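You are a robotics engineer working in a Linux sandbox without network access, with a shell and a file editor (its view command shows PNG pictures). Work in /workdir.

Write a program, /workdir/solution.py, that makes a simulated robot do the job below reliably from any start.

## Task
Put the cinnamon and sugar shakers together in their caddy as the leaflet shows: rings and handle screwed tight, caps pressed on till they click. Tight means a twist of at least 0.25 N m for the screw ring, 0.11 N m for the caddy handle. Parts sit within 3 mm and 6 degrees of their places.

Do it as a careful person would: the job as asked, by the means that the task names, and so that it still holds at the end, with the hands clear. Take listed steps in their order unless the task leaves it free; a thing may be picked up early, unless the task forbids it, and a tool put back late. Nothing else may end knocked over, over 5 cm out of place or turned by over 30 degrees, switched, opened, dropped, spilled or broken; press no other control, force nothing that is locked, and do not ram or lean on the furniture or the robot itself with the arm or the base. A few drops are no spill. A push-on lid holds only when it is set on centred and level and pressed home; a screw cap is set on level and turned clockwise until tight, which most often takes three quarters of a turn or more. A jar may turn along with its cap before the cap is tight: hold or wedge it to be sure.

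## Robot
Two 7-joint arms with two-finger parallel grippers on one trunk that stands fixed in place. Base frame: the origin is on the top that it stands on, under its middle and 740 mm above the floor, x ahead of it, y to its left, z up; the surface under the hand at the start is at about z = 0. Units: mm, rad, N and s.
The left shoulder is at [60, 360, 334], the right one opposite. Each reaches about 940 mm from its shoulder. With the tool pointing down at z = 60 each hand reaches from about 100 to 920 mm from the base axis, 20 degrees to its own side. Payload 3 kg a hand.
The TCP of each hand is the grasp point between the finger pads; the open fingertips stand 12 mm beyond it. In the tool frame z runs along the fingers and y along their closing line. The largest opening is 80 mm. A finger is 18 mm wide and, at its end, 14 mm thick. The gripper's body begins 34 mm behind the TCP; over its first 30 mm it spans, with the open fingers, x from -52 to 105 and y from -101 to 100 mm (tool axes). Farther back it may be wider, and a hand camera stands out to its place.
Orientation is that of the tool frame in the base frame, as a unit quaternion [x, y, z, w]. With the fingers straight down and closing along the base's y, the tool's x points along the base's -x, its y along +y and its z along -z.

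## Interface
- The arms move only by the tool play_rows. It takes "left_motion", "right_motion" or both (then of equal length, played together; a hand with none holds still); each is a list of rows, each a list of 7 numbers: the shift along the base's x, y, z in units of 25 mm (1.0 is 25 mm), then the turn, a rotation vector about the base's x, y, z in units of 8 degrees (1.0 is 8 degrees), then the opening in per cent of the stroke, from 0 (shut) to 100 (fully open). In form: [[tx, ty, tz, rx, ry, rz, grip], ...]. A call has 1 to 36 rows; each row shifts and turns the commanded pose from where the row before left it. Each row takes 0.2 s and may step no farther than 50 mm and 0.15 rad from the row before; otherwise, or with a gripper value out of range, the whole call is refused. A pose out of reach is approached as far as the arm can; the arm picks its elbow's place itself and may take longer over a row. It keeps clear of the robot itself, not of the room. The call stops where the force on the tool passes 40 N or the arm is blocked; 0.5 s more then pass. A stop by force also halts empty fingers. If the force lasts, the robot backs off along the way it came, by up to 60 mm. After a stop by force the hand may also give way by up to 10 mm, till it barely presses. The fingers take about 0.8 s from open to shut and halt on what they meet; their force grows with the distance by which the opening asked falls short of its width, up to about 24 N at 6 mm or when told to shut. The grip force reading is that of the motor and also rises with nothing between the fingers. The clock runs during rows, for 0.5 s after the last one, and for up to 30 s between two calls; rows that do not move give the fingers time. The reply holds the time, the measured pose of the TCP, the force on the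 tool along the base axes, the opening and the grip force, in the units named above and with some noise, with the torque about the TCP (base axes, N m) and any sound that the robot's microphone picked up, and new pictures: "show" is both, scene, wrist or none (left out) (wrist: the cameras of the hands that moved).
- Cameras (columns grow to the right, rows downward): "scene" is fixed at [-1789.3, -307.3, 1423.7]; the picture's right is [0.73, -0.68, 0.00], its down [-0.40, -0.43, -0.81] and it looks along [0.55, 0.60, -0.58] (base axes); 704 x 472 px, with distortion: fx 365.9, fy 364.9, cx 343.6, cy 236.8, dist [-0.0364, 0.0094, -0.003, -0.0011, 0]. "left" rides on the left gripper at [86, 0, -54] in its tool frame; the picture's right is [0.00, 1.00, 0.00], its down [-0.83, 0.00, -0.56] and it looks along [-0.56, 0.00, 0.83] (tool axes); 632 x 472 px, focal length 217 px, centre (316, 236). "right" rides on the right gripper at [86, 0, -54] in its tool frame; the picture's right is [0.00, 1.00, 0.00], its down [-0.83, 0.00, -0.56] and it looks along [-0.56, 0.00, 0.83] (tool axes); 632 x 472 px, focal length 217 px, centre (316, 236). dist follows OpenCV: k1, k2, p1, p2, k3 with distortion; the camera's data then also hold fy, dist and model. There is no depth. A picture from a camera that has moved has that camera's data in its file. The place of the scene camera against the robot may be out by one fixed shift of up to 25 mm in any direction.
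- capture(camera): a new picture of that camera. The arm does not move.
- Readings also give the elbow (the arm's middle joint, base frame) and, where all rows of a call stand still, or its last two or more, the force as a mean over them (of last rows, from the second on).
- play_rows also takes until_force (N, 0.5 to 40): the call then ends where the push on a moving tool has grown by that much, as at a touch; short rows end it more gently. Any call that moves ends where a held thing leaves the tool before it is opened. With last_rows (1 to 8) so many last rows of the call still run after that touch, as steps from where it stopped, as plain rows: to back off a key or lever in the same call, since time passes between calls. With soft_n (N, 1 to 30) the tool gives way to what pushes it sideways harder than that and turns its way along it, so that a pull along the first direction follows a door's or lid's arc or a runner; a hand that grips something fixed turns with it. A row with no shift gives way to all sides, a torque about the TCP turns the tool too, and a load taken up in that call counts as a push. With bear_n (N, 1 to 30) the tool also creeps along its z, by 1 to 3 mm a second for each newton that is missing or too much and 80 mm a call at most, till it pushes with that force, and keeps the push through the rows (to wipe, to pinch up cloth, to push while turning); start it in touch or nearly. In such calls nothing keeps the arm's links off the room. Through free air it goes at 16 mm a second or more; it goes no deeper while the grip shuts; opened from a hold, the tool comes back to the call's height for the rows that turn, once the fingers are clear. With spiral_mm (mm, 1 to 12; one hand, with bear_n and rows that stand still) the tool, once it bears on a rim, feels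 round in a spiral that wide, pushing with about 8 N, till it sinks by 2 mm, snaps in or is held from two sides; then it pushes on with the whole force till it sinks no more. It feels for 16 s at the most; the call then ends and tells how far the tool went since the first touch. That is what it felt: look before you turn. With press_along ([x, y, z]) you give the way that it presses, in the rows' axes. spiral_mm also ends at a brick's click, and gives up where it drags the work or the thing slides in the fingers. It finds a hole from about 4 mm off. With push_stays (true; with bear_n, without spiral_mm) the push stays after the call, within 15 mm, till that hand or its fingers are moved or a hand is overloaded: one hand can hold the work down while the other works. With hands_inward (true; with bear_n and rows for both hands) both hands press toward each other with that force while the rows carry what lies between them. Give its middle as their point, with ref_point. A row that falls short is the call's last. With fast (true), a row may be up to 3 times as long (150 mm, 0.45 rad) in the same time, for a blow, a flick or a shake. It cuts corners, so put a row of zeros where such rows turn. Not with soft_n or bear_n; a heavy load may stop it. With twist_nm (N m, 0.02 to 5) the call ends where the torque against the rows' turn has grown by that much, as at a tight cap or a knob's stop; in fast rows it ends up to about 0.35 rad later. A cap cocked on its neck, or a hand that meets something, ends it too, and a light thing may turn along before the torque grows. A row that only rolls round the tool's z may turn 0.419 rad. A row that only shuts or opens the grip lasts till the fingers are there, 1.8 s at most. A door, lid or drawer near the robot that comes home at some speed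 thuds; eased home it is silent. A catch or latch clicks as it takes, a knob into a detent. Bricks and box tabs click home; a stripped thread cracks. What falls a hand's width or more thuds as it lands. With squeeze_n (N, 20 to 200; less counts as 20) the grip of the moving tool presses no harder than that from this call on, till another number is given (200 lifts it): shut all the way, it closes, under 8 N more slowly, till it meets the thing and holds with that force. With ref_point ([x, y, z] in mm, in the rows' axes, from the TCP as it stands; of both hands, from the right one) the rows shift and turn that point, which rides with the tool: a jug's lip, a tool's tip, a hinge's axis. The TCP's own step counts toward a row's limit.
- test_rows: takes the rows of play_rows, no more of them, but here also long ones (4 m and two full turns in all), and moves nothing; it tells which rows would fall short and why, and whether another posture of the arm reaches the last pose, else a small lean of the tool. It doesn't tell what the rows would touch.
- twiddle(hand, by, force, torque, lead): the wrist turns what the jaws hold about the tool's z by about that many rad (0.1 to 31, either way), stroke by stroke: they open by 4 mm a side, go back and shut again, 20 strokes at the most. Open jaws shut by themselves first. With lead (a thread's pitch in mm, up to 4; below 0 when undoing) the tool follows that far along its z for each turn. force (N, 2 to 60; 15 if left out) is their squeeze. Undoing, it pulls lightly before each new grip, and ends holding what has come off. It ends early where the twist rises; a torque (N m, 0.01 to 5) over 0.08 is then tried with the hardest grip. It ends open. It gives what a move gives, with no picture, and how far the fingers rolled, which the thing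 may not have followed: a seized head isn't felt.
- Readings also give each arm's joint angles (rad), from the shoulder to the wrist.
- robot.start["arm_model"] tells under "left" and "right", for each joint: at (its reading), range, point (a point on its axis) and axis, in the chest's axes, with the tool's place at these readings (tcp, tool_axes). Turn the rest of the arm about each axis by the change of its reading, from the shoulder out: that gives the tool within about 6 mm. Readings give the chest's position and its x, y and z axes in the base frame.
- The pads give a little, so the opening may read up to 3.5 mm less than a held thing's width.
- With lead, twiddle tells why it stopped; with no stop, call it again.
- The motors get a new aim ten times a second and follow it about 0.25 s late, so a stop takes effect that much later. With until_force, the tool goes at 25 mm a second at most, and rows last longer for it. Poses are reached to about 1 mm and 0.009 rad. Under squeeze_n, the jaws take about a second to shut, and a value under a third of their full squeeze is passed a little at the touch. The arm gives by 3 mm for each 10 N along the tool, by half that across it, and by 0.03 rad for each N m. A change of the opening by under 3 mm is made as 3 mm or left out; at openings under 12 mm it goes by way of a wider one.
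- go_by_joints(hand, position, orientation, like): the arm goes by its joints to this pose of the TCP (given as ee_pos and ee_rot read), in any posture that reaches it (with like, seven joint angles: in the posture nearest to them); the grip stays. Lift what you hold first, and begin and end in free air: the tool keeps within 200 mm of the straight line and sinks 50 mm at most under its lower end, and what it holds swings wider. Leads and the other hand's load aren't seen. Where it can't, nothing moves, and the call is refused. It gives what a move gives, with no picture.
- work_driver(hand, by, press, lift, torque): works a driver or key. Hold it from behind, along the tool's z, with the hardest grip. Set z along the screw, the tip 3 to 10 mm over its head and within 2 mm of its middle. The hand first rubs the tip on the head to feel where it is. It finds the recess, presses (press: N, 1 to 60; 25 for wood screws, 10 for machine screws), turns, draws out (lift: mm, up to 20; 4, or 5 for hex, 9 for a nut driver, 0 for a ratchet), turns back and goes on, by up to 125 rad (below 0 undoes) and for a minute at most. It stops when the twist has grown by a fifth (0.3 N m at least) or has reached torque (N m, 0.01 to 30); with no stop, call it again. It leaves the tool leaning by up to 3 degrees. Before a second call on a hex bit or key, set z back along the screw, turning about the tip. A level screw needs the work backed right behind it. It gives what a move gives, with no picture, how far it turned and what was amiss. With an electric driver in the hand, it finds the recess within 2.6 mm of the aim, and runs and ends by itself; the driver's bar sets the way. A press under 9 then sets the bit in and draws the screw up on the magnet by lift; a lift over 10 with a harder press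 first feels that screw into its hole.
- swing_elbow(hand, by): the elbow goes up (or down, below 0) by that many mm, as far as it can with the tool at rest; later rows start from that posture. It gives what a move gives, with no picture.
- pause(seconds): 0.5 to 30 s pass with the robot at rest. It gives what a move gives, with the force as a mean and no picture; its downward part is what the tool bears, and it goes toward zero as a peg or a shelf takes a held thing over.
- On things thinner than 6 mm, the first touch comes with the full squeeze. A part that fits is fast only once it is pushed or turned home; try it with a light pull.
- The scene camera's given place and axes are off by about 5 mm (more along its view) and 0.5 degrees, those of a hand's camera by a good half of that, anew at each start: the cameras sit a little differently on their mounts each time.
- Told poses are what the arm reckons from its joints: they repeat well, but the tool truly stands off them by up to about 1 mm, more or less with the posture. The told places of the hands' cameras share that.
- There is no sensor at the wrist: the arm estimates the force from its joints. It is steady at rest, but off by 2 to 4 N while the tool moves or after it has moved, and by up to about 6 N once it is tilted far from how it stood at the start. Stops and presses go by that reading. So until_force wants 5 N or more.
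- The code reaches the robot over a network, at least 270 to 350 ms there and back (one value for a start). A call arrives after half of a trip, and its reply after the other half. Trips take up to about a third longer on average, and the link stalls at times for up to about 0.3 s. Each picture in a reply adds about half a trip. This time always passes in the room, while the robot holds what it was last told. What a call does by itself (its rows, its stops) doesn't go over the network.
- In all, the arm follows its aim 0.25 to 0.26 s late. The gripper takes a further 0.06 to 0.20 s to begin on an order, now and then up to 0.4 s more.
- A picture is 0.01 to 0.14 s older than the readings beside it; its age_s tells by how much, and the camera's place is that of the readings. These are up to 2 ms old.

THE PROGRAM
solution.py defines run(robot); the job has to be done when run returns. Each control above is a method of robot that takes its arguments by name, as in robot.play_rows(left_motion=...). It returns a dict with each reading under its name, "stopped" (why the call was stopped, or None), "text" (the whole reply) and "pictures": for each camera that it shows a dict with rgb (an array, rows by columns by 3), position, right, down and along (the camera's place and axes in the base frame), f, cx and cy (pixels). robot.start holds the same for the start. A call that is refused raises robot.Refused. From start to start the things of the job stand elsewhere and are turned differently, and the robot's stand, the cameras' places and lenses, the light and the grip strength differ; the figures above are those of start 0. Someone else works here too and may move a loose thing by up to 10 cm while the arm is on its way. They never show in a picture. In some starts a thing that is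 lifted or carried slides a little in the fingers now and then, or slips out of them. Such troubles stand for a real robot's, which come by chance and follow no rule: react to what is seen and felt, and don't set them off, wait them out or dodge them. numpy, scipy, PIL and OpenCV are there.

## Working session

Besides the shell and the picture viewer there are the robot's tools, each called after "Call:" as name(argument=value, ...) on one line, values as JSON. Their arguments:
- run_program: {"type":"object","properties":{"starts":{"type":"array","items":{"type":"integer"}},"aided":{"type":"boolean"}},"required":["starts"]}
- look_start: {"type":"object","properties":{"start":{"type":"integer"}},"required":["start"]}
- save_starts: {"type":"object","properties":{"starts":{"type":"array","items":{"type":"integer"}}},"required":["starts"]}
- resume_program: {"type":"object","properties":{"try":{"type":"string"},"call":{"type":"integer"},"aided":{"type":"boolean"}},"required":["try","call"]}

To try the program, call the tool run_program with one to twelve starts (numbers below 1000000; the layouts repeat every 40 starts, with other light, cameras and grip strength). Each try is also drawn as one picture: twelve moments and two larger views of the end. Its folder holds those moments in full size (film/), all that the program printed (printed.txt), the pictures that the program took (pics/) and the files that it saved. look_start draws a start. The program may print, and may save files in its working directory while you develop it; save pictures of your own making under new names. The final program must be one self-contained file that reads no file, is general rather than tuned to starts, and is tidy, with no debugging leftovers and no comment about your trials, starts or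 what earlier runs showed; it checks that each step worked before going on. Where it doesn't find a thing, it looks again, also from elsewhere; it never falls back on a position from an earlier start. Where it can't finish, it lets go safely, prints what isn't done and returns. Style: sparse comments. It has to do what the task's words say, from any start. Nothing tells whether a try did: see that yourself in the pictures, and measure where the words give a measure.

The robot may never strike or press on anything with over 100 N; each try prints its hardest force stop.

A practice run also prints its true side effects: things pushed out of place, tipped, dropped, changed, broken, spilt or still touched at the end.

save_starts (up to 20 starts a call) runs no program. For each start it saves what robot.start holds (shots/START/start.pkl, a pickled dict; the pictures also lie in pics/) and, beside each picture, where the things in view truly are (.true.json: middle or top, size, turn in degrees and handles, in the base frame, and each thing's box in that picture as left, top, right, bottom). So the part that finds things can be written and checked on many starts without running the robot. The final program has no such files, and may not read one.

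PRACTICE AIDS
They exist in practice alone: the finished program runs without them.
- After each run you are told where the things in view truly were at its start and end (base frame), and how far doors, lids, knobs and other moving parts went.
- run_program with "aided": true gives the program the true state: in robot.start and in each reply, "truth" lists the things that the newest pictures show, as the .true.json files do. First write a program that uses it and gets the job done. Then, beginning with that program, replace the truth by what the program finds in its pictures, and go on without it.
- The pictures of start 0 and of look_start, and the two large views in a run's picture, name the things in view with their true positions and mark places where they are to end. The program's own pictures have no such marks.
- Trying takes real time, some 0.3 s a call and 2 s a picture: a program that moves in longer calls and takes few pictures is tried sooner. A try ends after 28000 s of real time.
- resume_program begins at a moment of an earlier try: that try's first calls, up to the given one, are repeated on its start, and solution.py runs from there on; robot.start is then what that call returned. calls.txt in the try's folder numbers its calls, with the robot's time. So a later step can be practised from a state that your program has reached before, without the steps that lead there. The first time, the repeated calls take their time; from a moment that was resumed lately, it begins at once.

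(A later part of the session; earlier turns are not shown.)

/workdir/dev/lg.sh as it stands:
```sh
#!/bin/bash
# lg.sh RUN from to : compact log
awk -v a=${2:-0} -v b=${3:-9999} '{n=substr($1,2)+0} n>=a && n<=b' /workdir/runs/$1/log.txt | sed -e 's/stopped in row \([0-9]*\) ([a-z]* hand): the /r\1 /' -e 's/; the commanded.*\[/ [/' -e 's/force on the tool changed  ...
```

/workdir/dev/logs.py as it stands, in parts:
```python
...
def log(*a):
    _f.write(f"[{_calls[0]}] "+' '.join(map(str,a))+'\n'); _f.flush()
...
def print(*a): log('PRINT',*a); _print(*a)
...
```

Call:
run_program(starts=[130,131,132,133,134,135,136,137,138,139,140,141], aided=true)

```text
start 130: the program ran to its end; ended at 785 s after 352 calls; force stops 1, the hardest at 142 N; side effects: none; picture: runs/042_start130/film.png
truly, at the start (base frame, mm): shaker caddy middle [238.0, -55.0, 19.0], turned -13.0 degrees; cinnamon shaker middle [373.0, -289.0, 41.0], turned 109.0 degrees; gold sieve middle [289.0, 268.0, 12.0], turned -155.0 degrees; sugar shaker middle [245.0, 60.0, 41.0], turned -79.0 degrees; silver sieve middle [275.0, 186.0, 12.0], turned -141.0 degrees; brown cap middle [92.0, -156.0, 8.0], turned 67.0 degrees; white cap middle [75.0, 214.0, 8.0], turned 1.0 degrees; leaflet middle [466.0, 85.0, 133.0], turned -85.0 degrees; handle holder middle [193.0, 274.0, 15.0], turned -53.0 degrees
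truly, at the end (base frame, mm): shaker caddy middle [258.0, -60.0, 19.0], turned 40.0 degrees; cinnamon shaker middle [224.0, -89.0, 49.0], turned -73.0 degrees; gold sieve middle [224.0, -89.0, 95.0], turned 18.0 degrees; sugar shaker middle [291.0, -33.0, 49.0], turned 91.0 degrees; silver sieve middle [291.0, -32.0, 95.0], turned 29.0 degrees; screw ring middle [224.0, -89.0, 86.0], turned -91.0 degrees; brown cap middle [92.0, -156.0, 8.0], turned 67.0 degrees; screw ring middle [291.0, -33.0, 86.0], turned 174.0 degrees; white cap middle [75.0, 214.0, 8.0], turned 1.0 degrees; caddy handle middle [193.0, 274.0, 77.0], turned 127.0 degrees; leaflet middle [488.0, 109.0, 133.0], turned -83.0 degrees; handle holder middle [193.0, 274.0, 15.0], turned -53.0 degrees
e, 60 * UP), rest.pose)
    ~~~~~~~~~^^^^^^^^^^^^^^^^^^^^^^^^^^^^^^^^^^^^^^
  File "solution.py", line 857, in move
    stopped = self.play(self.rows(part), **options)["stopped"]
              ~~~~~~~~~^^^^^^^^^^^^^^^^^^^^^^^^^^^^
  File "solution.py", line 844, in play
    reply = self.robot.play_rows(**{f"{self.side}_motion": rows}, **options)
  File "solution.py", line 2037, in f
    try: r=getattr(s.r,n)(**k)
           ~~~~~~~~~~~~~~^^^^^
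           ~~~~~~~~~~~~^^
Refused: row 1 steps farther than a row can; nothing moved

start 131: the program ran to its end; ended at 1067 s after 444 calls; force stops 1, the hardest at 85 N; side effects: none; picture: runs/042_start131/film.png
truly, at the start (base frame, mm): shaker caddy middle [365.0, 191.0, 19.0], turned -24.0 degrees; cinnamon shaker middle [374.0, -31.0, 41.0], turned -76.0 degrees; gold sieve middle [349.0, 471.0, 12.0], turned -118.0 degrees; sugar shaker middle [323.0, 728.0, 41.0], turned 139.0 degrees; silver sieve middle [80.0, 100.0, 12.0], turned -170.0 degrees; screw ring middle [152.0, 235.0, 7.0], turned -163.0 degrees; brown cap middle [410.0, 322.0, 8.0], turned 71.0 degrees; screw ring middle [203.0, 384.0, 7.0], turned 103.0 degrees; white cap middle [300.0, 300.0, 8.0], turned 177.0 degrees; caddy handle middle [165.0, 594.0, 77.0], turned 86.0 degrees; handle holder middle [165.0, 594.0, 15.0], turned -94.0 degrees; candied cherry middle [373.0, -195.0, 14.0], turned 20.0 degrees; leaflet middle [591.0, 339.0, 133.0], turned -88.0 degrees; candied cherry middle [317.0, -198.0, 14.0], turned -1.0 degrees; candied orange middle [374.0, -263.0, 12.0], turned -15.0 degrees; fruit dish middle [317.0, -230.0, 6.0], turned -90.0 degrees
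truly, at the end (base frame, mm): shaker caddy middle [340.0, 123.0, 19.0], turned -82.0 degrees; cinnamon shaker middle [334.0, 168.0, 49.0], turned 123.0 degrees; sugar shaker middle [347.0, 80.0, 49.0], turned -133.0 degrees; screw ring middle [334.0, 168.0, 86.0], turned -138.0 degrees; brown cap middle [334.0, 167.0, 103.0], turned 68.0 degrees; screw ring middle [347.0, 80.0, 86.0], turned 86.0 degrees; white cap middle [347.0, 79.0, 103.0], turned 147.0 degrees; caddy handle middle [340.0, 123.0, 98.0], turned -18.0 degrees; paper crown middle [302.0, -875.0, 20.0], turned -90.0 degrees; candied orange middle [319.0, -764.0, 12.0], turned 21.0 degrees; fruit dish middle [317.0, -730.0, 6.0], turned -90.0 degrees
The shakers stand assembled in their caddy.

start 132: the program ran to its end; ended at 639 s after 303 calls; force stops 0; side effects: none; picture: runs/042_start132/film.png
truly, at the start (base frame, mm): shaker caddy middle [159.0, 4.0, 19.0], turned 177.0 degrees; cinnamon shaker middle [272.0, -332.0, 41.0], turned -150.0 degrees; gold sieve middle [225.0, -191.0, 12.0], turned -1.0 degrees; sugar shaker middle [318.0, 48.0, 41.0], turned -124.0 degrees; silver sieve middle [113.0, -199.0, 12.0], turned -9.0 degrees; brown cap middle [258.0, -454.0, 8.0], turned -134.0 degrees; screw ring middle [71.0, 120.0, 7.0], turned 30.0 degrees; white cap middle [217.0, -108.0, 8.0], turned -56.0 degrees; caddy handle middle [252.0, 198.0, 77.0], turned 91.0 degrees; leaflet middle [560.0, -135.0, 133.0], turned -88.0 degrees; candied cherry middle [323.0, -645.0, 14.0], turned 20.0 degrees; candied cherry middle [267.0, -648.0, 14.0], turned -1.0 degrees; candied orange middle [324.0, -713.0, 12.0], turned -15.0 degrees; fruit dish middle [267.0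, -680.0, 6.0], turned -90.0 degrees; candied pumpkin strip middle [269.0, -712.0, 11.0], turned 9.0 degrees
truly, at the end (base frame, mm): shaker caddy middle [340.0, -101.0, 19.0], turned 139.0 degrees; cinnamon shaker middle [372.0, -129.0, 49.0], turned 90.0 degrees; gold sieve middle [372.0, -129.0, 95.0], turned -167.0 degrees; sugar shaker middle [306.0, -74.0, 49.0], turned 50.0 degrees; silver sieve middle [306.0, -74.0, 95.0], turned 152.0 degrees; screw ring middle [306.0, -74.0, 86.0], turned -72.0 degrees; brown cap middle [258.0, -454.0, 8.0], turned -134.0 degrees; screw ring middle [372.0, -129.0, 86.0], turned 3.0 degrees; white cap middle [217.0, -108.0, 8.0], turned -56.0 degrees; caddy handle middle [252.0, 198.0, 77.0], turned 91.0 degrees; leaflet middle [573.0, -930.0, 133.0], turned -90.0 degrees; candied orange middle [324.0, -713.0, 12.0], turned -15.0 degrees; candied pumpkin strip middle [269.0, -712.0, 11.0], turned 9.0 degrees
Trying again: no room for both hands at the shaker
Trying again: no room for both hands at the shaker
Not finished: no room for both hands at the shaker

start 133: the program ran to its end; ended at 997 s after 440 calls; force stops 0; side effects: none; picture: runs/042_start133/film.png
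truly, at the start (base frame, mm): shaker caddy middle [207.0, 68.0, 19.0], turned 105.0 degrees; cinnamon shaker middle [320.0, -171.0, 41.0], turned -81.0 degrees; gold sieve middle [270.0, -68.0, 12.0], turned -106.0 degrees; sugar shaker middle [484.0, 199.0, 41.0], turned 62.0 degrees; silver sieve middle [277.0, -279.0, 12.0], turned 74.0 degrees; screw ring middle [178.0, -92.0, 7.0], turned -155.0 degrees; brown cap middle [405.0, -236.0, 8.0], turned -112.0 degrees; screw ring middle [418.0, 101.0, 7.0], turned -53.0 degrees; white cap middle [403.0, 209.0, 8.0], turned 160.0 degrees; caddy handle middle [322.0, 150.0, 77.0], turned 124.0 degrees; leaflet middle [590.0, -102.0, 133.0], turned -96.0 degrees; candied cherry middle [373.0, -545.0, 14.0], turned 20.0 degrees; candied cherry middle [317.0, -548.0, 14.0], turned -1.0 degrees; handle holder middle [322.0, 150.0, 15.0], turned -56.0 degrees; candied orange middle [374.0, -613.0, 12.0], turned -15.0 degrees; fruit dish middle [317.0, -580.0, 6.0], turned -90.0 degrees
truly, at the end (base frame, mm): shaker caddy middle [378.0, -80.0, 19.0], turned 112.0 degrees; cinnamon shaker middle [395.0, -121.0, 49.0], turned 104.0 degrees; sugar shaker middle [362.0, -41.0, 49.0], turned -157.0 degrees; silver sieve middle [362.0, -40.0, 95.0], turned -80.0 degrees; screw ring middle [362.0, -41.0, 86.0], turned -141.0 degrees; brown cap middle [395.0, -121.0, 103.0], turned -114.0 degrees; screw ring middle [395.0, -121.0, 86.0], turned -84.0 degrees; white cap middle [362.0, -40.0, 103.0], turned 142.0 degrees; caddy handle middle [378.0, -80.0, 98.0], turned 95.0 degrees
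The shakers stand assembled in their caddy.

start 134: the program did not end by itself; ended at 102 s after 55 calls; force stops 0; side effects: none; picture: runs/042_start134/film.png
truly, at the start (base frame, mm): shaker caddy middle [269.0, 0.0, 19.0], turned -93.0 degrees; cinnamon shaker middle [206.0, -238.0, 41.0], turned 175.0 degrees; gold sieve middle [78.0, 212.0, 12.0], turned -74.0 degrees; sugar shaker middle [290.0, 187.0, 41.0], turned 27.0 degrees; silver sieve middle [166.0, -32.0, 12.0], turned -146.0 degrees; screw ring middle [305.0, -171.0, 7.0], turned -70.0 degrees; brown cap middle [392.0, -173.0, 8.0], turned -179.0 degrees; screw ring middle [395.0, 37.0, 7.0], turned -122.0 degrees; white cap middle [424.0, 139.0, 8.0], turned -95.0 degrees; leaflet middle [606.0, 26.0, 133.0], turned -92.0 degrees; handle holder middle [322.0, 355.0, 15.0], turned -85.0 degrees; candied cherry middle [373.0, -496.0, 14.0], turned 20.0 degrees
truly, at the end (base frame, mm): shaker caddy middle [269.0, 0.0, 19.0], turned -93.0 degrees; cinnamon shaker middle [206.0, -238.0, 41.0], turned 175.0 degrees; gold sieve middle [78.0, 212.0, 12.0], turned -74.0 degrees; sugar shaker middle [290.0, 187.0, 41.0], turned 27.0 degrees; silver sieve middle [166.0, -32.0, 12.0], turned -146.0 degrees; screw ring middle [305.0, -171.0, 7.0], turned -70.0 degrees; brown cap middle [392.0, -173.0, 8.0], turned -179.0 degrees; screw ring middle [395.0, 37.0, 7.0], turned -122.0 degrees; white cap middle [424.0, 139.0, 8.0], turned -95.0 degrees; caddy handle middle [322.0, 355.0, 77.0], turned 95.0 degrees; leaflet middle [606.0, 26.0, 133.0], turned -92.0 degrees; handle holder middle [322.0, 355.0, 15.0], turned -85.0 degrees; fruit dish middle [317.0, -1030.0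, 6.0], turned -90.0 degrees; candied orange middle [318.0, -1064.0, 12.0], turned 21.0 degrees

start 135: the program did not end by itself; ended at 90 s after 54 calls; force stops 0; side effects: none; picture: runs/042_start135/film.png
truly, at the start (base frame, mm): shaker caddy middle [280.0, -103.0, 19.0], turned -100.0 degrees; cinnamon shaker middle [178.0, -22.0, 41.0], turned -98.0 degrees; gold sieve middle [397.0, 180.0, 12.0], turned 117.0 degrees; sugar shaker middle [354.0, 46.0, 41.0], turned 18.0 degrees; screw ring middle [441.0, -137.0, 7.0], turned -85.0 degrees; brown cap middle [127.0, -109.0, 8.0], turned 137.0 degrees; screw ring middle [263.0, 95.0, 7.0], turned 52.0 degrees; white cap middle [181.0, 239.0, 8.0], turned -36.0 degrees; caddy handle middle [283.0, 201.0, 77.0], turned 72.0 degrees; leaflet middle [603.0, -106.0, 133.0], turned -89.0 degrees; handle holder middle [283.0, 201.0, 15.0], turned -108.0 degrees
truly, at the end (base frame, mm): shaker caddy middle [280.0, -103.0, 19.0], turned -100.0 degrees; cinnamon shaker middle [178.0, -22.0, 41.0], turned -98.0 degrees; gold sieve middle [397.0, 180.0, 12.0], turned 117.0 degrees; sugar shaker middle [354.0, 46.0, 41.0], turned 18.0 degrees; screw ring middle [441.0, -137.0, 7.0], turned -85.0 degrees; brown cap middle [127.0, -109.0, 8.0], turned 137.0 degrees; screw ring middle [263.0, 95.0, 7.0], turned 52.0 degrees; white cap middle [181.0, 239.0, 8.0], turned -36.0 degrees; caddy handle middle [283.0, 201.0, 77.0], turned 72.0 degrees; handle holder middle [283.0, 201.0, 15.0], turned -108.0 degrees; leaflet middle [603.0, -106.0, 133.0], turned -89.0 degrees

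start 136: the program ran to its end; ended at 453 s after 195 calls; force stops 0; side effects: none; picture: runs/042_start136/film.png
truly, at the start (base frame, mm): shaker caddy middle [360.0, -409.0, 19.0], turned -80.0 degrees; gold sieve middle [382.0, 49.0, 12.0], turned 149.0 degrees; sugar shaker middle [107.0, 101.0, 41.0], turned 45.0 degrees; silver sieve middle [191.0, -276.0, 12.0], turned 48.0 degrees; screw ring middle [131.0, -453.0, 7.0], turned 80.0 degrees; brown cap middle [396.0, -38.0, 8.0], turned 15.0 degrees; white cap middle [293.0, -138.0, 8.0], turned -64.0 degrees; leaflet middle [578.0, -95.0, 133.0], turned -86.0 degrees; candied cherry middle [373.0, -595.0, 14.0], turned 20.0 degrees; candied cherry middle [317.0, -598.0, 14.0], turned -1.0 degrees; candied orange middle [374.0, -663.0, 12.0], turned -15.0 degrees; fruit dish middle [317.0, -630.0, 6.0], turned -90.0 degrees; candied orange middle [261.0, -597.0, 12.0], turned 18.0 degrees; candied pumpkin strip middle [319.0, -662.0, 11.0], turned 9.0 degrees; candied fig middle [257.0, -661.0, 18.0], turned -15.0 degrees
truly, at the end (base frame, mm): shaker caddy middle [340.0, -240.0, 19.0], turned -120.0 degrees; cinnamon shaker middle [362.0, -201.0, 49.0], turned 13.0 degrees; gold sieve middle [362.0, -201.0, 96.0], turned 132.0 degrees; sugar shaker middle [317.0, -279.0, 49.0], turned -36.0 degrees; silver sieve middle [317.0, -279.0, 96.0], turned 43.0 degrees; screw ring middle [115.0, -445.0, 7.0], turned 90.0 degrees; brown cap middle [396.0, -38.0, 8.0], turned 15.0 degrees; white cap middle [293.0, -138.0, 8.0], turned -64.0 degrees
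Trying again with the first ring: the first ring could not be brought to its place
Trying again with the first ring: the first ring could not be brought to its place
Trying again with the first ring: the first ring could not be brought to its place
Trying again with the first ring: the first ring could not be brought to its place
Trying again with the first ring: the first ring could not be brought to its place
Not finished: the first ring could not be brought to its place

start 137: the program ran to its end; ended at 666 s after 291 calls; force stops 0; side effects: none; picture: runs/042_start137/film.png
truly, at the start (base frame, mm): shaker caddy middle [198.0, -136.0, 19.0], turned 21.0 degrees; cinnamon shaker middle [286.0, 75.0, 41.0], turned -8.0 degrees; gold sieve middle [295.0, 199.0, 12.0], turned -50.0 degrees; sugar shaker middle [347.0, 344.0, 41.0], turned -102.0 degrees; silver sieve middle [199.0, 26.0, 12.0], turned -179.0 degrees; screw ring middle [360.0, -87.0, 7.0], turned 96.0 degrees; brown cap middle [365.0, -166.0, 8.0], turned 172.0 degrees; screw ring middle [21.0, 160.0, 7.0], turned 7.0 degrees; white cap middle [108.0, 194.0, 8.0], turned 81.0 degrees; caddy handle middle [207.0, 375.0, 77.0], turned 81.0 degrees; leaflet middle [529.0, -56.0, 133.0], turned -93.0 degrees; candied cherry middle [323.0, -446.0, 14.0], turned 20.0 degrees; candied cherry middle [267.0, -449.0, 14.0], turned -1.0 degrees; candied orange middle [324.0, -513.0, 12.0], turned -15.0 degrees
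truly, at the end (base frame, mm): shaker caddy middle [458.0, 278.0, 19.0], turned 80.0 degrees; cinnamon shaker middle [451.0, 236.0, 49.0], turned 167.0 degrees; gold sieve middle [452.0, 236.0, 95.0], turned 119.0 degrees; sugar shaker middle [465.0, 321.0, 49.0], turned 65.0 degrees; silver sieve middle [465.0, 321.0, 96.0], turned -12.0 degrees; screw ring middle [465.0, 321.0, 86.0], turned 162.0 degrees; brown cap middle [365.0, -166.0, 8.0], turned 172.0 degrees; screw ring middle [451.0, 236.0, 86.0], turned 59.0 degrees; white cap middle [108.0, 194.0, 8.0], turned 81.0 degrees; caddy handle middle [207.0, 375.0, 77.0], turned 81.0 degrees; fruit dish middle [267.0, -980.0, 6.0], turned -90.0 degrees; candied orange middle [268.0, -1014.0, 12.0], turned 21.0 degrees
Trying again: no room for both hands at the shaker
Trying again: no room for both hands at the shaker
Not finished: no room for both hands at the shaker

start 138: the program ran to its end; ended at 1069 s after 462 calls; force stops 0; side effects: none; picture: runs/042_start138/film.png
truly, at the start (base frame, mm): shaker caddy middle [306.0, 86.0, 19.0], turned -118.0 degrees; cinnamon shaker middle [310.0, -140.0, 41.0], turned -86.0 degrees; gold sieve middle [237.0, -56.0, 12.0], turned -32.0 degrees; sugar shaker middle [225.0, 396.0, 41.0], turned 165.0 degrees; silver sieve middle [100.0, -166.0, 12.0], turned -93.0 degrees; screw ring middle [148.0, 199.0, 7.0], turned 115.0 degrees; white cap middle [339.0, 431.0, 8.0], turned -105.0 degrees; caddy handle middle [344.0, 298.0, 77.0], turned 127.0 degrees; leaflet middle [539.0, 163.0, 133.0], turned -96.0 degrees; candied cherry middle [373.0, -396.0, 14.0], turned 20.0 degrees; candied cherry middle [317.0, -399.0, 14.0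], turned -1.0 degrees; handle holder middle [344.0, 298.0, 15.0], turned -53.0 degrees; candied orange middle [374.0, -463.0, 12.0], turned -15.0 degrees; fruit dish middle [317.0, -430.0, 6.0], turned -90.0 degrees; candied orange middle [261.0, -397.0, 12.0], turned 18.0 degrees; candied pumpkin strip middle [319.0, -462.0, 11.0], turned 9.0 degrees
truly, at the end (base frame, mm): shaker caddy middle [417.0, -221.0, 19.0], turned -105.0 degrees; cinnamon shaker middle [428.0, -178.0, 49.0], turned 98.0 degrees; sugar shaker middle [405.0, -264.0, 49.0], turned -40.0 degrees; screw ring middle [428.0, -178.0, 86.0], turned -109.0 degrees; brown cap middle [428.0, -178.0, 103.0], turned -52.0 degrees; screw ring middle [405.0, -264.0, 86.0], turned 156.0 degrees; white cap middle [405.0, -264.0, 103.0], turned -142.0 degrees; candied orange middle [318.0, -964.0, 12.0], turned 21.0 degrees; fruit dish middle [317.0, -930.0, 6.0], turned -90.0 degrees; paper crown middle [302.0, -1075.0, 20.0], turned -90.0 degrees
The shakers stand assembled in their caddy.

start 139: the program ran to its end; ended at 1035 s after 445 calls; force stops 0; side effects: none; picture: runs/042_start139/film.png
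truly, at the start (base frame, mm): shaker caddy middle [293.0, -18.0, 19.0], turned -100.0 degrees; cinnamon shaker middle [115.0, -64.0, 41.0], turned 0.0 degrees; gold sieve middle [111.0, 87.0, 12.0], turned -175.0 degrees; sugar shaker middle [326.0, 120.0, 41.0], turned 16.0 degrees; silver sieve middle [271.0, -152.0, 12.0], turned -77.0 degrees; screw ring middle [177.0, -153.0, 7.0], turned -114.0 degrees; screw ring middle [293.0, 336.0, 7.0], turned -2.0 degrees; white cap middle [429.0, 243.0, 8.0], turned -96.0 degrees; caddy handle middle [287.0, 247.0, 77.0], turned 126.0 degrees; leaflet middle [582.0, -29.0, 133.0], turned -88.0 degrees; candied cherry middle [373.0, -496.0, 14.0], turned 20.0 degrees; candied orange middle [374.0, -563.0, 12.0], turned -15.0 degrees; fruit dish middle [317.0, -530.0, 6.0], turned -90.0 degrees; candied orange middle [261.0, -497.0, 12.0], turned 18.0 degrees; handle holder middle [287.0, 247.0, 15.0], turned -54.0 degrees; candied pumpkin strip middle [319.0, -562.0, 11.0], turned 9.0 degrees
truly, at the end (base frame, mm): shaker caddy middle [293.0, -18.0, 19.0], turned -101.0 degrees; cinnamon shaker middle [302.0, 25.0, 49.0], turned 179.0 degrees; sugar shaker middle [284.0, -61.0, 49.0], turned 180.0 degrees; screw ring middle [302.0, 25.0, 86.0], turned -96.0 degrees; brown cap middle [302.0, 26.0, 103.0], turned -142.0 degrees; screw ring middle [284.0, -61.0, 86.0], turned -104.0 degrees; white cap middle [284.0, -60.0, 103.0], turned -142.0 degrees; caddy handle middle [293.0, -18.0, 98.0], turned 110.0 degrees; fruit dish middle [317.0, -1030.0, 6.0], turned -90.0 degrees; candied orange middle [318.0, -1064.0, 12.0], turned 21.0 degrees
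The shakers stand assembled in their caddy.

start 140: the program ran to its end; ended at 1225 s after 562 calls; force stops 0; side effects: none; picture: runs/042_start140/film.png
truly, at the start (base frame, mm): shaker caddy middle [290.0, -72.0, 19.0], turned -101.0 degrees; gold sieve middle [229.0, 61.0, 12.0], turned -164.0 degrees; sugar shaker middle [64.0, 234.0, 41.0], turned 55.0 degrees; silver sieve middle [171.0, -232.0, 12.0], turned 65.0 degrees; screw ring middle [161.0, -100.0, 7.0], turned 117.0 degrees; brown cap middle [397.0, -108.0, 8.0], turned -61.0 degrees; white cap middle [260.0, 374.0, 8.0], turned -49.0 degrees; caddy handle middle [284.0, 278.0, 77.0], turned 60.0 degrees; leaflet middle [555.0, 89.0, 133.0], turned -88.0 degrees; fruit dish middle [317.0, -530.0, 6.0], turned -90.0 degrees; candied orange middle [261.0, -497.0, 12.0], turned 18.0 degrees
truly, at the end (base frame, mm): shaker caddy middle [360.0, 20.0, 19.0], turned -83.0 degrees; cinnamon shaker middle [354.0, 63.0, 49.0], turned -155.0 degrees; sugar shaker middle [366.0, -24.0, 49.0], turned -140.0 degrees; screw ring middle [354.0, 63.0, 86.0], turned 161.0 degrees; brown cap middle [354.0, 64.0, 103.0], turned -23.0 degrees; screw ring middle [366.0, -24.0, 86.0], turned 39.0 degrees; white cap middle [365.0, -24.0, 103.0], turned -135.0 degrees; caddy handle middle [360.0, 20.0, 98.0], turned 45.0 degrees; fruit dish middle [317.0, -1030.0, 6.0], turned -90.0 degrees; candied orange middle [318.0, -1064.0, 12.0], turned 21.0 degrees
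The shakers stand assembled in their caddy.

start 141: the program did not end by itself; ended at 100 s after 55 calls; force stops 0; side effects: none; picture: runs/042_start141/film.png
truly, at the start (base frame, mm): shaker caddy middle [321.0, 175.0, 19.0], turned -154.0 degrees; cinnamon shaker middle [256.0, 25.0, 41.0], turned -124.0 degrees; gold sieve middle [232.0, -113.0, 12.0], turned -105.0 degrees; sugar shaker middle [73.0, 108.0, 41.0], turned -129.0 degrees; silver sieve middle [358.0, -308.0, 12.0], turned 6.0 degrees; screw ring middle [322.0, -131.0, 7.0], turned -8.0 degrees; brown cap middle [172.0, -23.0, 8.0], turned 38.0 degrees; screw ring middle [158.0, 121.0, 7.0], turned 102.0 degrees; white cap middle [457.0, 297.0, 8.0], turned -100.0 degrees; caddy handle middle [225.0, 331.0, 77.0], turned 66.0 degrees; leaflet middle [554.0, -33.0, 133.0], turned -88.0 degrees; handle holder middle [225.0, 331.0, 15.0], turned -114.0 degrees; candied cherry middle [323.0, -445.0, 14.0], turned 20.0 degrees
truly, at the end (base frame, mm): shaker caddy middle [321.0, 175.0, 19.0], turned -154.0 degrees; cinnamon shaker middle [256.0, 25.0, 41.0], turned -124.0 degrees; gold sieve middle [232.0, -113.0, 12.0], turned -105.0 degrees; sugar shaker middle [73.0, 108.0, 41.0], turned -129.0 degrees; silver sieve middle [358.0, -308.0, 12.0], turned 6.0 degrees; screw ring middle [322.0, -131.0, 7.0], turned -8.0 degrees; brown cap middle [172.0, -23.0, 8.0], turned 38.0 degrees; screw ring middle [158.0, 121.0, 7.0], turned 102.0 degrees; white cap middle [457.0, 297.0, 8.0], turned -100.0 degrees; caddy handle middle [225.0, 331.0, 77.0], turned 66.0 degrees; leaflet middle [554.0, -33.0, 133.0], turned -88.0 degrees; handle holder middle [225.0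, 331.0, 15.0], turned -114.0 degrees; fruit dish middle [267.0, -980.0, 6.0], turned -90.0 degrees; candied orange middle [269.0, -1014.0, 12.0], turned 21.0 degrees
```

```bash
cd /workdir; ls runs/042_start134; cat runs/042_start134/printed.txt | tail -5; tail -3 runs/042_start134/calls.txt; for r in 134 135 141; do tail -3 runs/042_start$r/log.txt | cut -c1-250; done; for r in 130 131 132 133 136 137 138 139 140; do python3 - <<EOF
L=[l.split() for l in open('/workdir/runs/042_start$r/calls.txt')]
L=[l for l in L if l and l[0].isdigit()]
g=[(round(float(b[1])-float(a[1])),b[0]) for a,b in zip(L,L[1:]) if float(b[1])-float(a[1])>18]
print($r,g,[l.strip() for l in open('/workdir/runs/042_start$r/log.txt') if 'cpu' in l])
EOF
done
```

```text
calls.txt
film
film.png
log.txt
pics
printed.txt
solution.py
53 97.6 s capture
54 100.8 s play_rows
55 101.2 s capture
[28] leaflets [np.float32(0.6594078), np.float32(0.41320208)]
[28] TAKE_STANCE right:[320. -30. 200.] y-34 t0  
[40] TAKE_STANCE left:[320.  60. 200.] y37 t0  
[54] found [180.53 238.35   0.  ] 0.71
[54] found [ 127.23 -108.85    0.  ] 0.7
[54] found [ 262.64 -284.82    0.  ] 0.69
[28] leaflets [np.float32(0.4870736), np.float32(0.27230546)]
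[28] TAKE_STANCE right:[320. -11. 200.] y-33 t0  
[40] TAKE_STANCE left:[320.  60. 200.] y37 t0  
130 [(32, '56'), (22, '73'), (21, '90')] ['[351] cpu 114.702585675']
131 [(32, '57'), (64, '425'), (45, '426')] ['[444] cpu 73.539438062']
132 [(32, '55')] ['[303] cpu 79.330983019']
133 [(32, '55'), (63, '410'), (44, '411')] ['[438] cpu 62.349518485']
136 [(33, '74')] ['[195] cpu 101.346253786']
137 [] ['[291] cpu 94.08198555400001']
138 [(32, '56'), (63, '441'), (43, '442')] ['[462] cpu 80.15343962099999']
139 [(26, '56'), (65, '426'), (46, '427')] ['[445] cpu 62.373580773']
140 [(29, '55'), (62, '541'), (44, '542')] ['[562] cpu 79.330947127']
```

```bash
cd /workdir && for r in 130 131; do grep "mounts" runs/042_start$r/log.txt | sed 's/.*leaflets/leaflets/'; grep "\] leaflets" runs/042_start$r/log.txt; n=$(grep "passed\|40 N" runs/042_start$r/log.txt | head -1 | tr -d '[]' | cut -d' ' -f1); dev/lg.sh 042_start$r $((n-14)) $((n+8)) 200 | grep -v "seek\|pinpoint?\|more\|released" | grep "^\[" | head -20; echo; done
```

```text
leaflets [[506.48, 83.94, 0.09], [565.0, -786.0, 0.0]]
[28] leaflets [np.float32(0.2757869), np.float32(0.17644542)]
[55] mounts [array([-0.46,  0.87,  4.55, -0.1 ,  0.13,  0.18]), array([ 0.44, -0.56,  3.09, -0.17, -0.07, -0.07])] leaflets [[506.48, 83.94, 0.09], [565.0, -786.0, 0.0]]
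[343] play_rows left [291.3, -31.5, 96.2] [-1.8, 1.6, -2.1] r13 torque grew by the amount asked []
[343] turn 12.3 [ 0.02 -0.1 ] True
[351] go_by_joints left [513.1, 138.0, 305.0] [-2.8, 1.2, -0.8] stopped (left hand): the force on the tool passed its limit at 142 N (the readings are from after the stop); t []
[351] REFUSED play_rows row 1 steps farther than a row can; nothing moved
[351] Traceback (most recent call last):
[351] cpu 114.702585675

leaflets [[632.92, 342.78, 0.03], [665.0, -488.0, 0.0]]
[29] leaflets [np.float32(0.72847533), np.float32(0.644516)]
[56] mounts [array([ 1.24, -0.69,  1.83, -0.1 , -0.13,  0.15]), array([ 2.62,  1.27, -1.05, -0.05, -0.07,  0.04])] leaflets [[632.92, 342.78, 0.03], [665.0, -488.0, 0.0]]
[401] play_rows left [339.7, 121.7, 149.6] [0.8, 0.3, 0.7] r7 touch []
[401] touch [0.21 0.06 7.3 ]
[402] play_rows left [339.9, 121.5, 149.6] [1.2, 0.2, 0.8] r3 touch []
[402] touch [ 0.41 -0.14 7.3 ]
[402] TAP_ROUND handle 
[404] play_rows left [340.0, 121.6, 149.6] [0.6, 0.9, -0.7] r5 touch []
[404] touch [-0.59 -0.04 8. ]
[406] play_rows left [340.0, 122.5, 149.5] [-0.9, 0.0, 0.4] r4 touch []
[406] touch [-0.04 -0.09 7.9 ]
[408] play_rows left [339.2, 123.0, 149.8] [1.0, 0.8, 0.0] r4 touch []
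[408] touch [0.26 0.41 8.2 ]
[410] play_rows left [338.8, 121.8, 149.6] [1.5, 1.7, 0.1] r5 touch []
[410] touch [0.41 0.16 8. ]
[412] play_rows left [338.6, 120.6, 149.6] [1.8, 0.8, -0.9] r5 touch []
[412] touch [-0.34 -0.09 8. ]
[414] play_rows left [339.6, 122.2, 141.5] [-1.0, 0.8, -2.0] r9 force on the tool passed its limit at 85 N (the readings are from after the []
[414] touch [-0.44 1.51 -0.1 ]
[417] pinpoint handle 0.64 [340.82 120.64 30. ]
[417] true handle [340. 120. 30.] err [0.8 0.6 0. ] tilt 0 dyaw 0
[417] SCREW_HANDLE handle
```

```bash
cd /workdir && for r in 132 137; do grep "mounts" runs/042_start$r/log.txt | sed 's/.*leaflets/leaflets/'; grep "\] leaflets" runs/042_start$r/log.txt; grep "DELIVER caddy\|BRING caddy" runs/042_start$r/log.txt | cut -c1-150;  n=$(grep "TIGHTEN" runs/042_start$r/log.txt | head -1 | tr -d '[]' | cut -d' ' -f1); dev/lg.sh 042_start$r $n 999 220 | grep -v "seek\|pinpoint?\|more\|released\|turn \|torque grew" | head -14; echo; done; n=$(grep "BRING first ring" runs/042_start136/log.txt | head -1 | tr -d '[]' | cut -d' ' -f1); dev/lg.sh 042_start136 $n 999 120 | grep -v "seek\|pinpoint?\|CLEAR_FOR\|BRING" | head -24
```

```text
leaflets [[600.92, -135.22, 0.03], [613.0, -932.0, 0.0]]
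[27] leaflets [np.float32(0.60127425), np.float32(0.16522059)]
[54] mounts [array([ 2.94,  1.16, -2.28,  0.19, -0.2 ,  0.09]), array([ 1.59, -0.67,  0.87, -0.38,  0.06,  0.01])] leaflets [[600.92, -135.22, 0.03], [613.0, -932.0, 0.0]]
[54] BRING caddy caddy
[75] DELIVER caddy left:[ 340. -100.   24.] y-130 t0 caddy 
[271] pinpoint second ring 0.58 [306.11 -75.16 78.5 ]
[271] true second ring [306. -74. 79.] err [ 0.1 -1.2 -0.5] tilt 0 dyaw 0
[271] TIGHTEN first ring
[271] TAKE_STANCE left:[ 369. -134. 60.] y-125 t83 
[276] TAKE_STANCE right:[ 373. -129. 96.] y51 t45 left:[ 369. -134. 60.] y-125 t83
[294] TIGHTEN second ring
[294] PRINT Trying again: no room for both hands at the shaker
[294] RECOVER
[296] TIGHTEN second ring
[296] PRINT Trying again: no room for both hands at the shaker
[296] RECOVER
[298] TIGHTEN second ring
[298] PRINT Not finished: no room for both hands at the shaker
[298] RECOVER

leaflets [[611.0, -730.0, 0.0], [568.67, -65.56, -0.07]]
[28] leaflets [np.float32(0.45618933), np.float32(0.43323687)]
[55] mounts [array([-0.62,  0.17,  3.19,  0.11,  0.11,  0.23]), array([ 1.52,  0.29, -0.95, -0.29, -0.16, -0.  ])] leaflets [[611.0, -730.0, 0.0], [568.67, -65.56, -0.07]]
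[55] BRING caddy caddy
[64] DELIVER caddy left:[460. 280.  24.] y-190 t0 caddy 
[280] pinpoint second ring 0.65 [464.78 320.88 78.5 ]
[280] true second ring [465. 321. 79.] err [-0.2 -0.1 -0.5] tilt 0 dyaw 0
[280] TIGHTEN first ring
[280] TAKE_STANCE right:[445. 237. 60.] y177 t83 
[285] TEST right hand would fall short: row 1, 2, 3 (row 1: the arm would meet the other arm; short by 114.0 mm and 0.0 rad; another posture of the arm reaches the last pose)
[285] PRINT Trying again: no room for both hands at the shaker
[285] RECOVER
[285] TIGHTEN first ring
[285] TAKE_STANCE right:[445. 237. 60.] y177 t83 
[287] TEST right hand would fall short: row 1, 2, 3 (row 1: the arm would meet the other arm; short by 115.0 mm and 0.0 rad; another posture of the arm reaches the last pose)
[287] PRINT Trying again: no room for both hands at the shaker
[287] RECOVER
[287] TIGHTEN first ring
[287] TAKE_STANCE right:[445. 237. 60.] y177 t83 

[173] pinpoint silver sieve 0.63 [ 317.61 -278.77 84. ]
[173] true silver sieve [ 317. -279. 84.] err [0.6 0.2 0. ] tilt 0 dyaw 0
[173] DRAG_OUT first ring
[173] TAKE_STANCE right:[ 148. -466. 17.] y-38 t45 
[180] pinpoint first ring 0.87 [ 131.52 -453.62 0. ]
[180] true first ring [ 131. -453. 0.] err [ 0.5 -0.6 0. ] tilt 0 dyaw 0
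[187] pinpoint first ring 0.04 [ 178.03 -477.05 0. ]
[187] FOLLOW first ring 
[187] found [ 114.75 -445.22 0. ] 0.83
[187] true first ring [ 114. -445. 0.] err [ 0.7 -0.2 0. ] tilt 0 dyaw 0
[187] DRAG_OUT first ring
[187] PRINT Trying again with the first ring: the first ring could not be brought to its place
[187] RECOVER
[189] DRAG_OUT first ring
[189] PRINT Trying again with the first ring: the first ring could not be brought to its place
[189] RECOVER
[191] DRAG_OUT first ring
[191] PRINT Trying again with the first ring: the first ring could not be brought to its place
[191] RECOVER
[193] DRAG_OUT first ring
[193] PRINT Trying again with the first ring: the first ring could not be brought to its place
[193] RECOVER
[193] DRAG_OUT first ring
[193] PRINT Trying again with the first ring: the first ring could not be brought to its place
```

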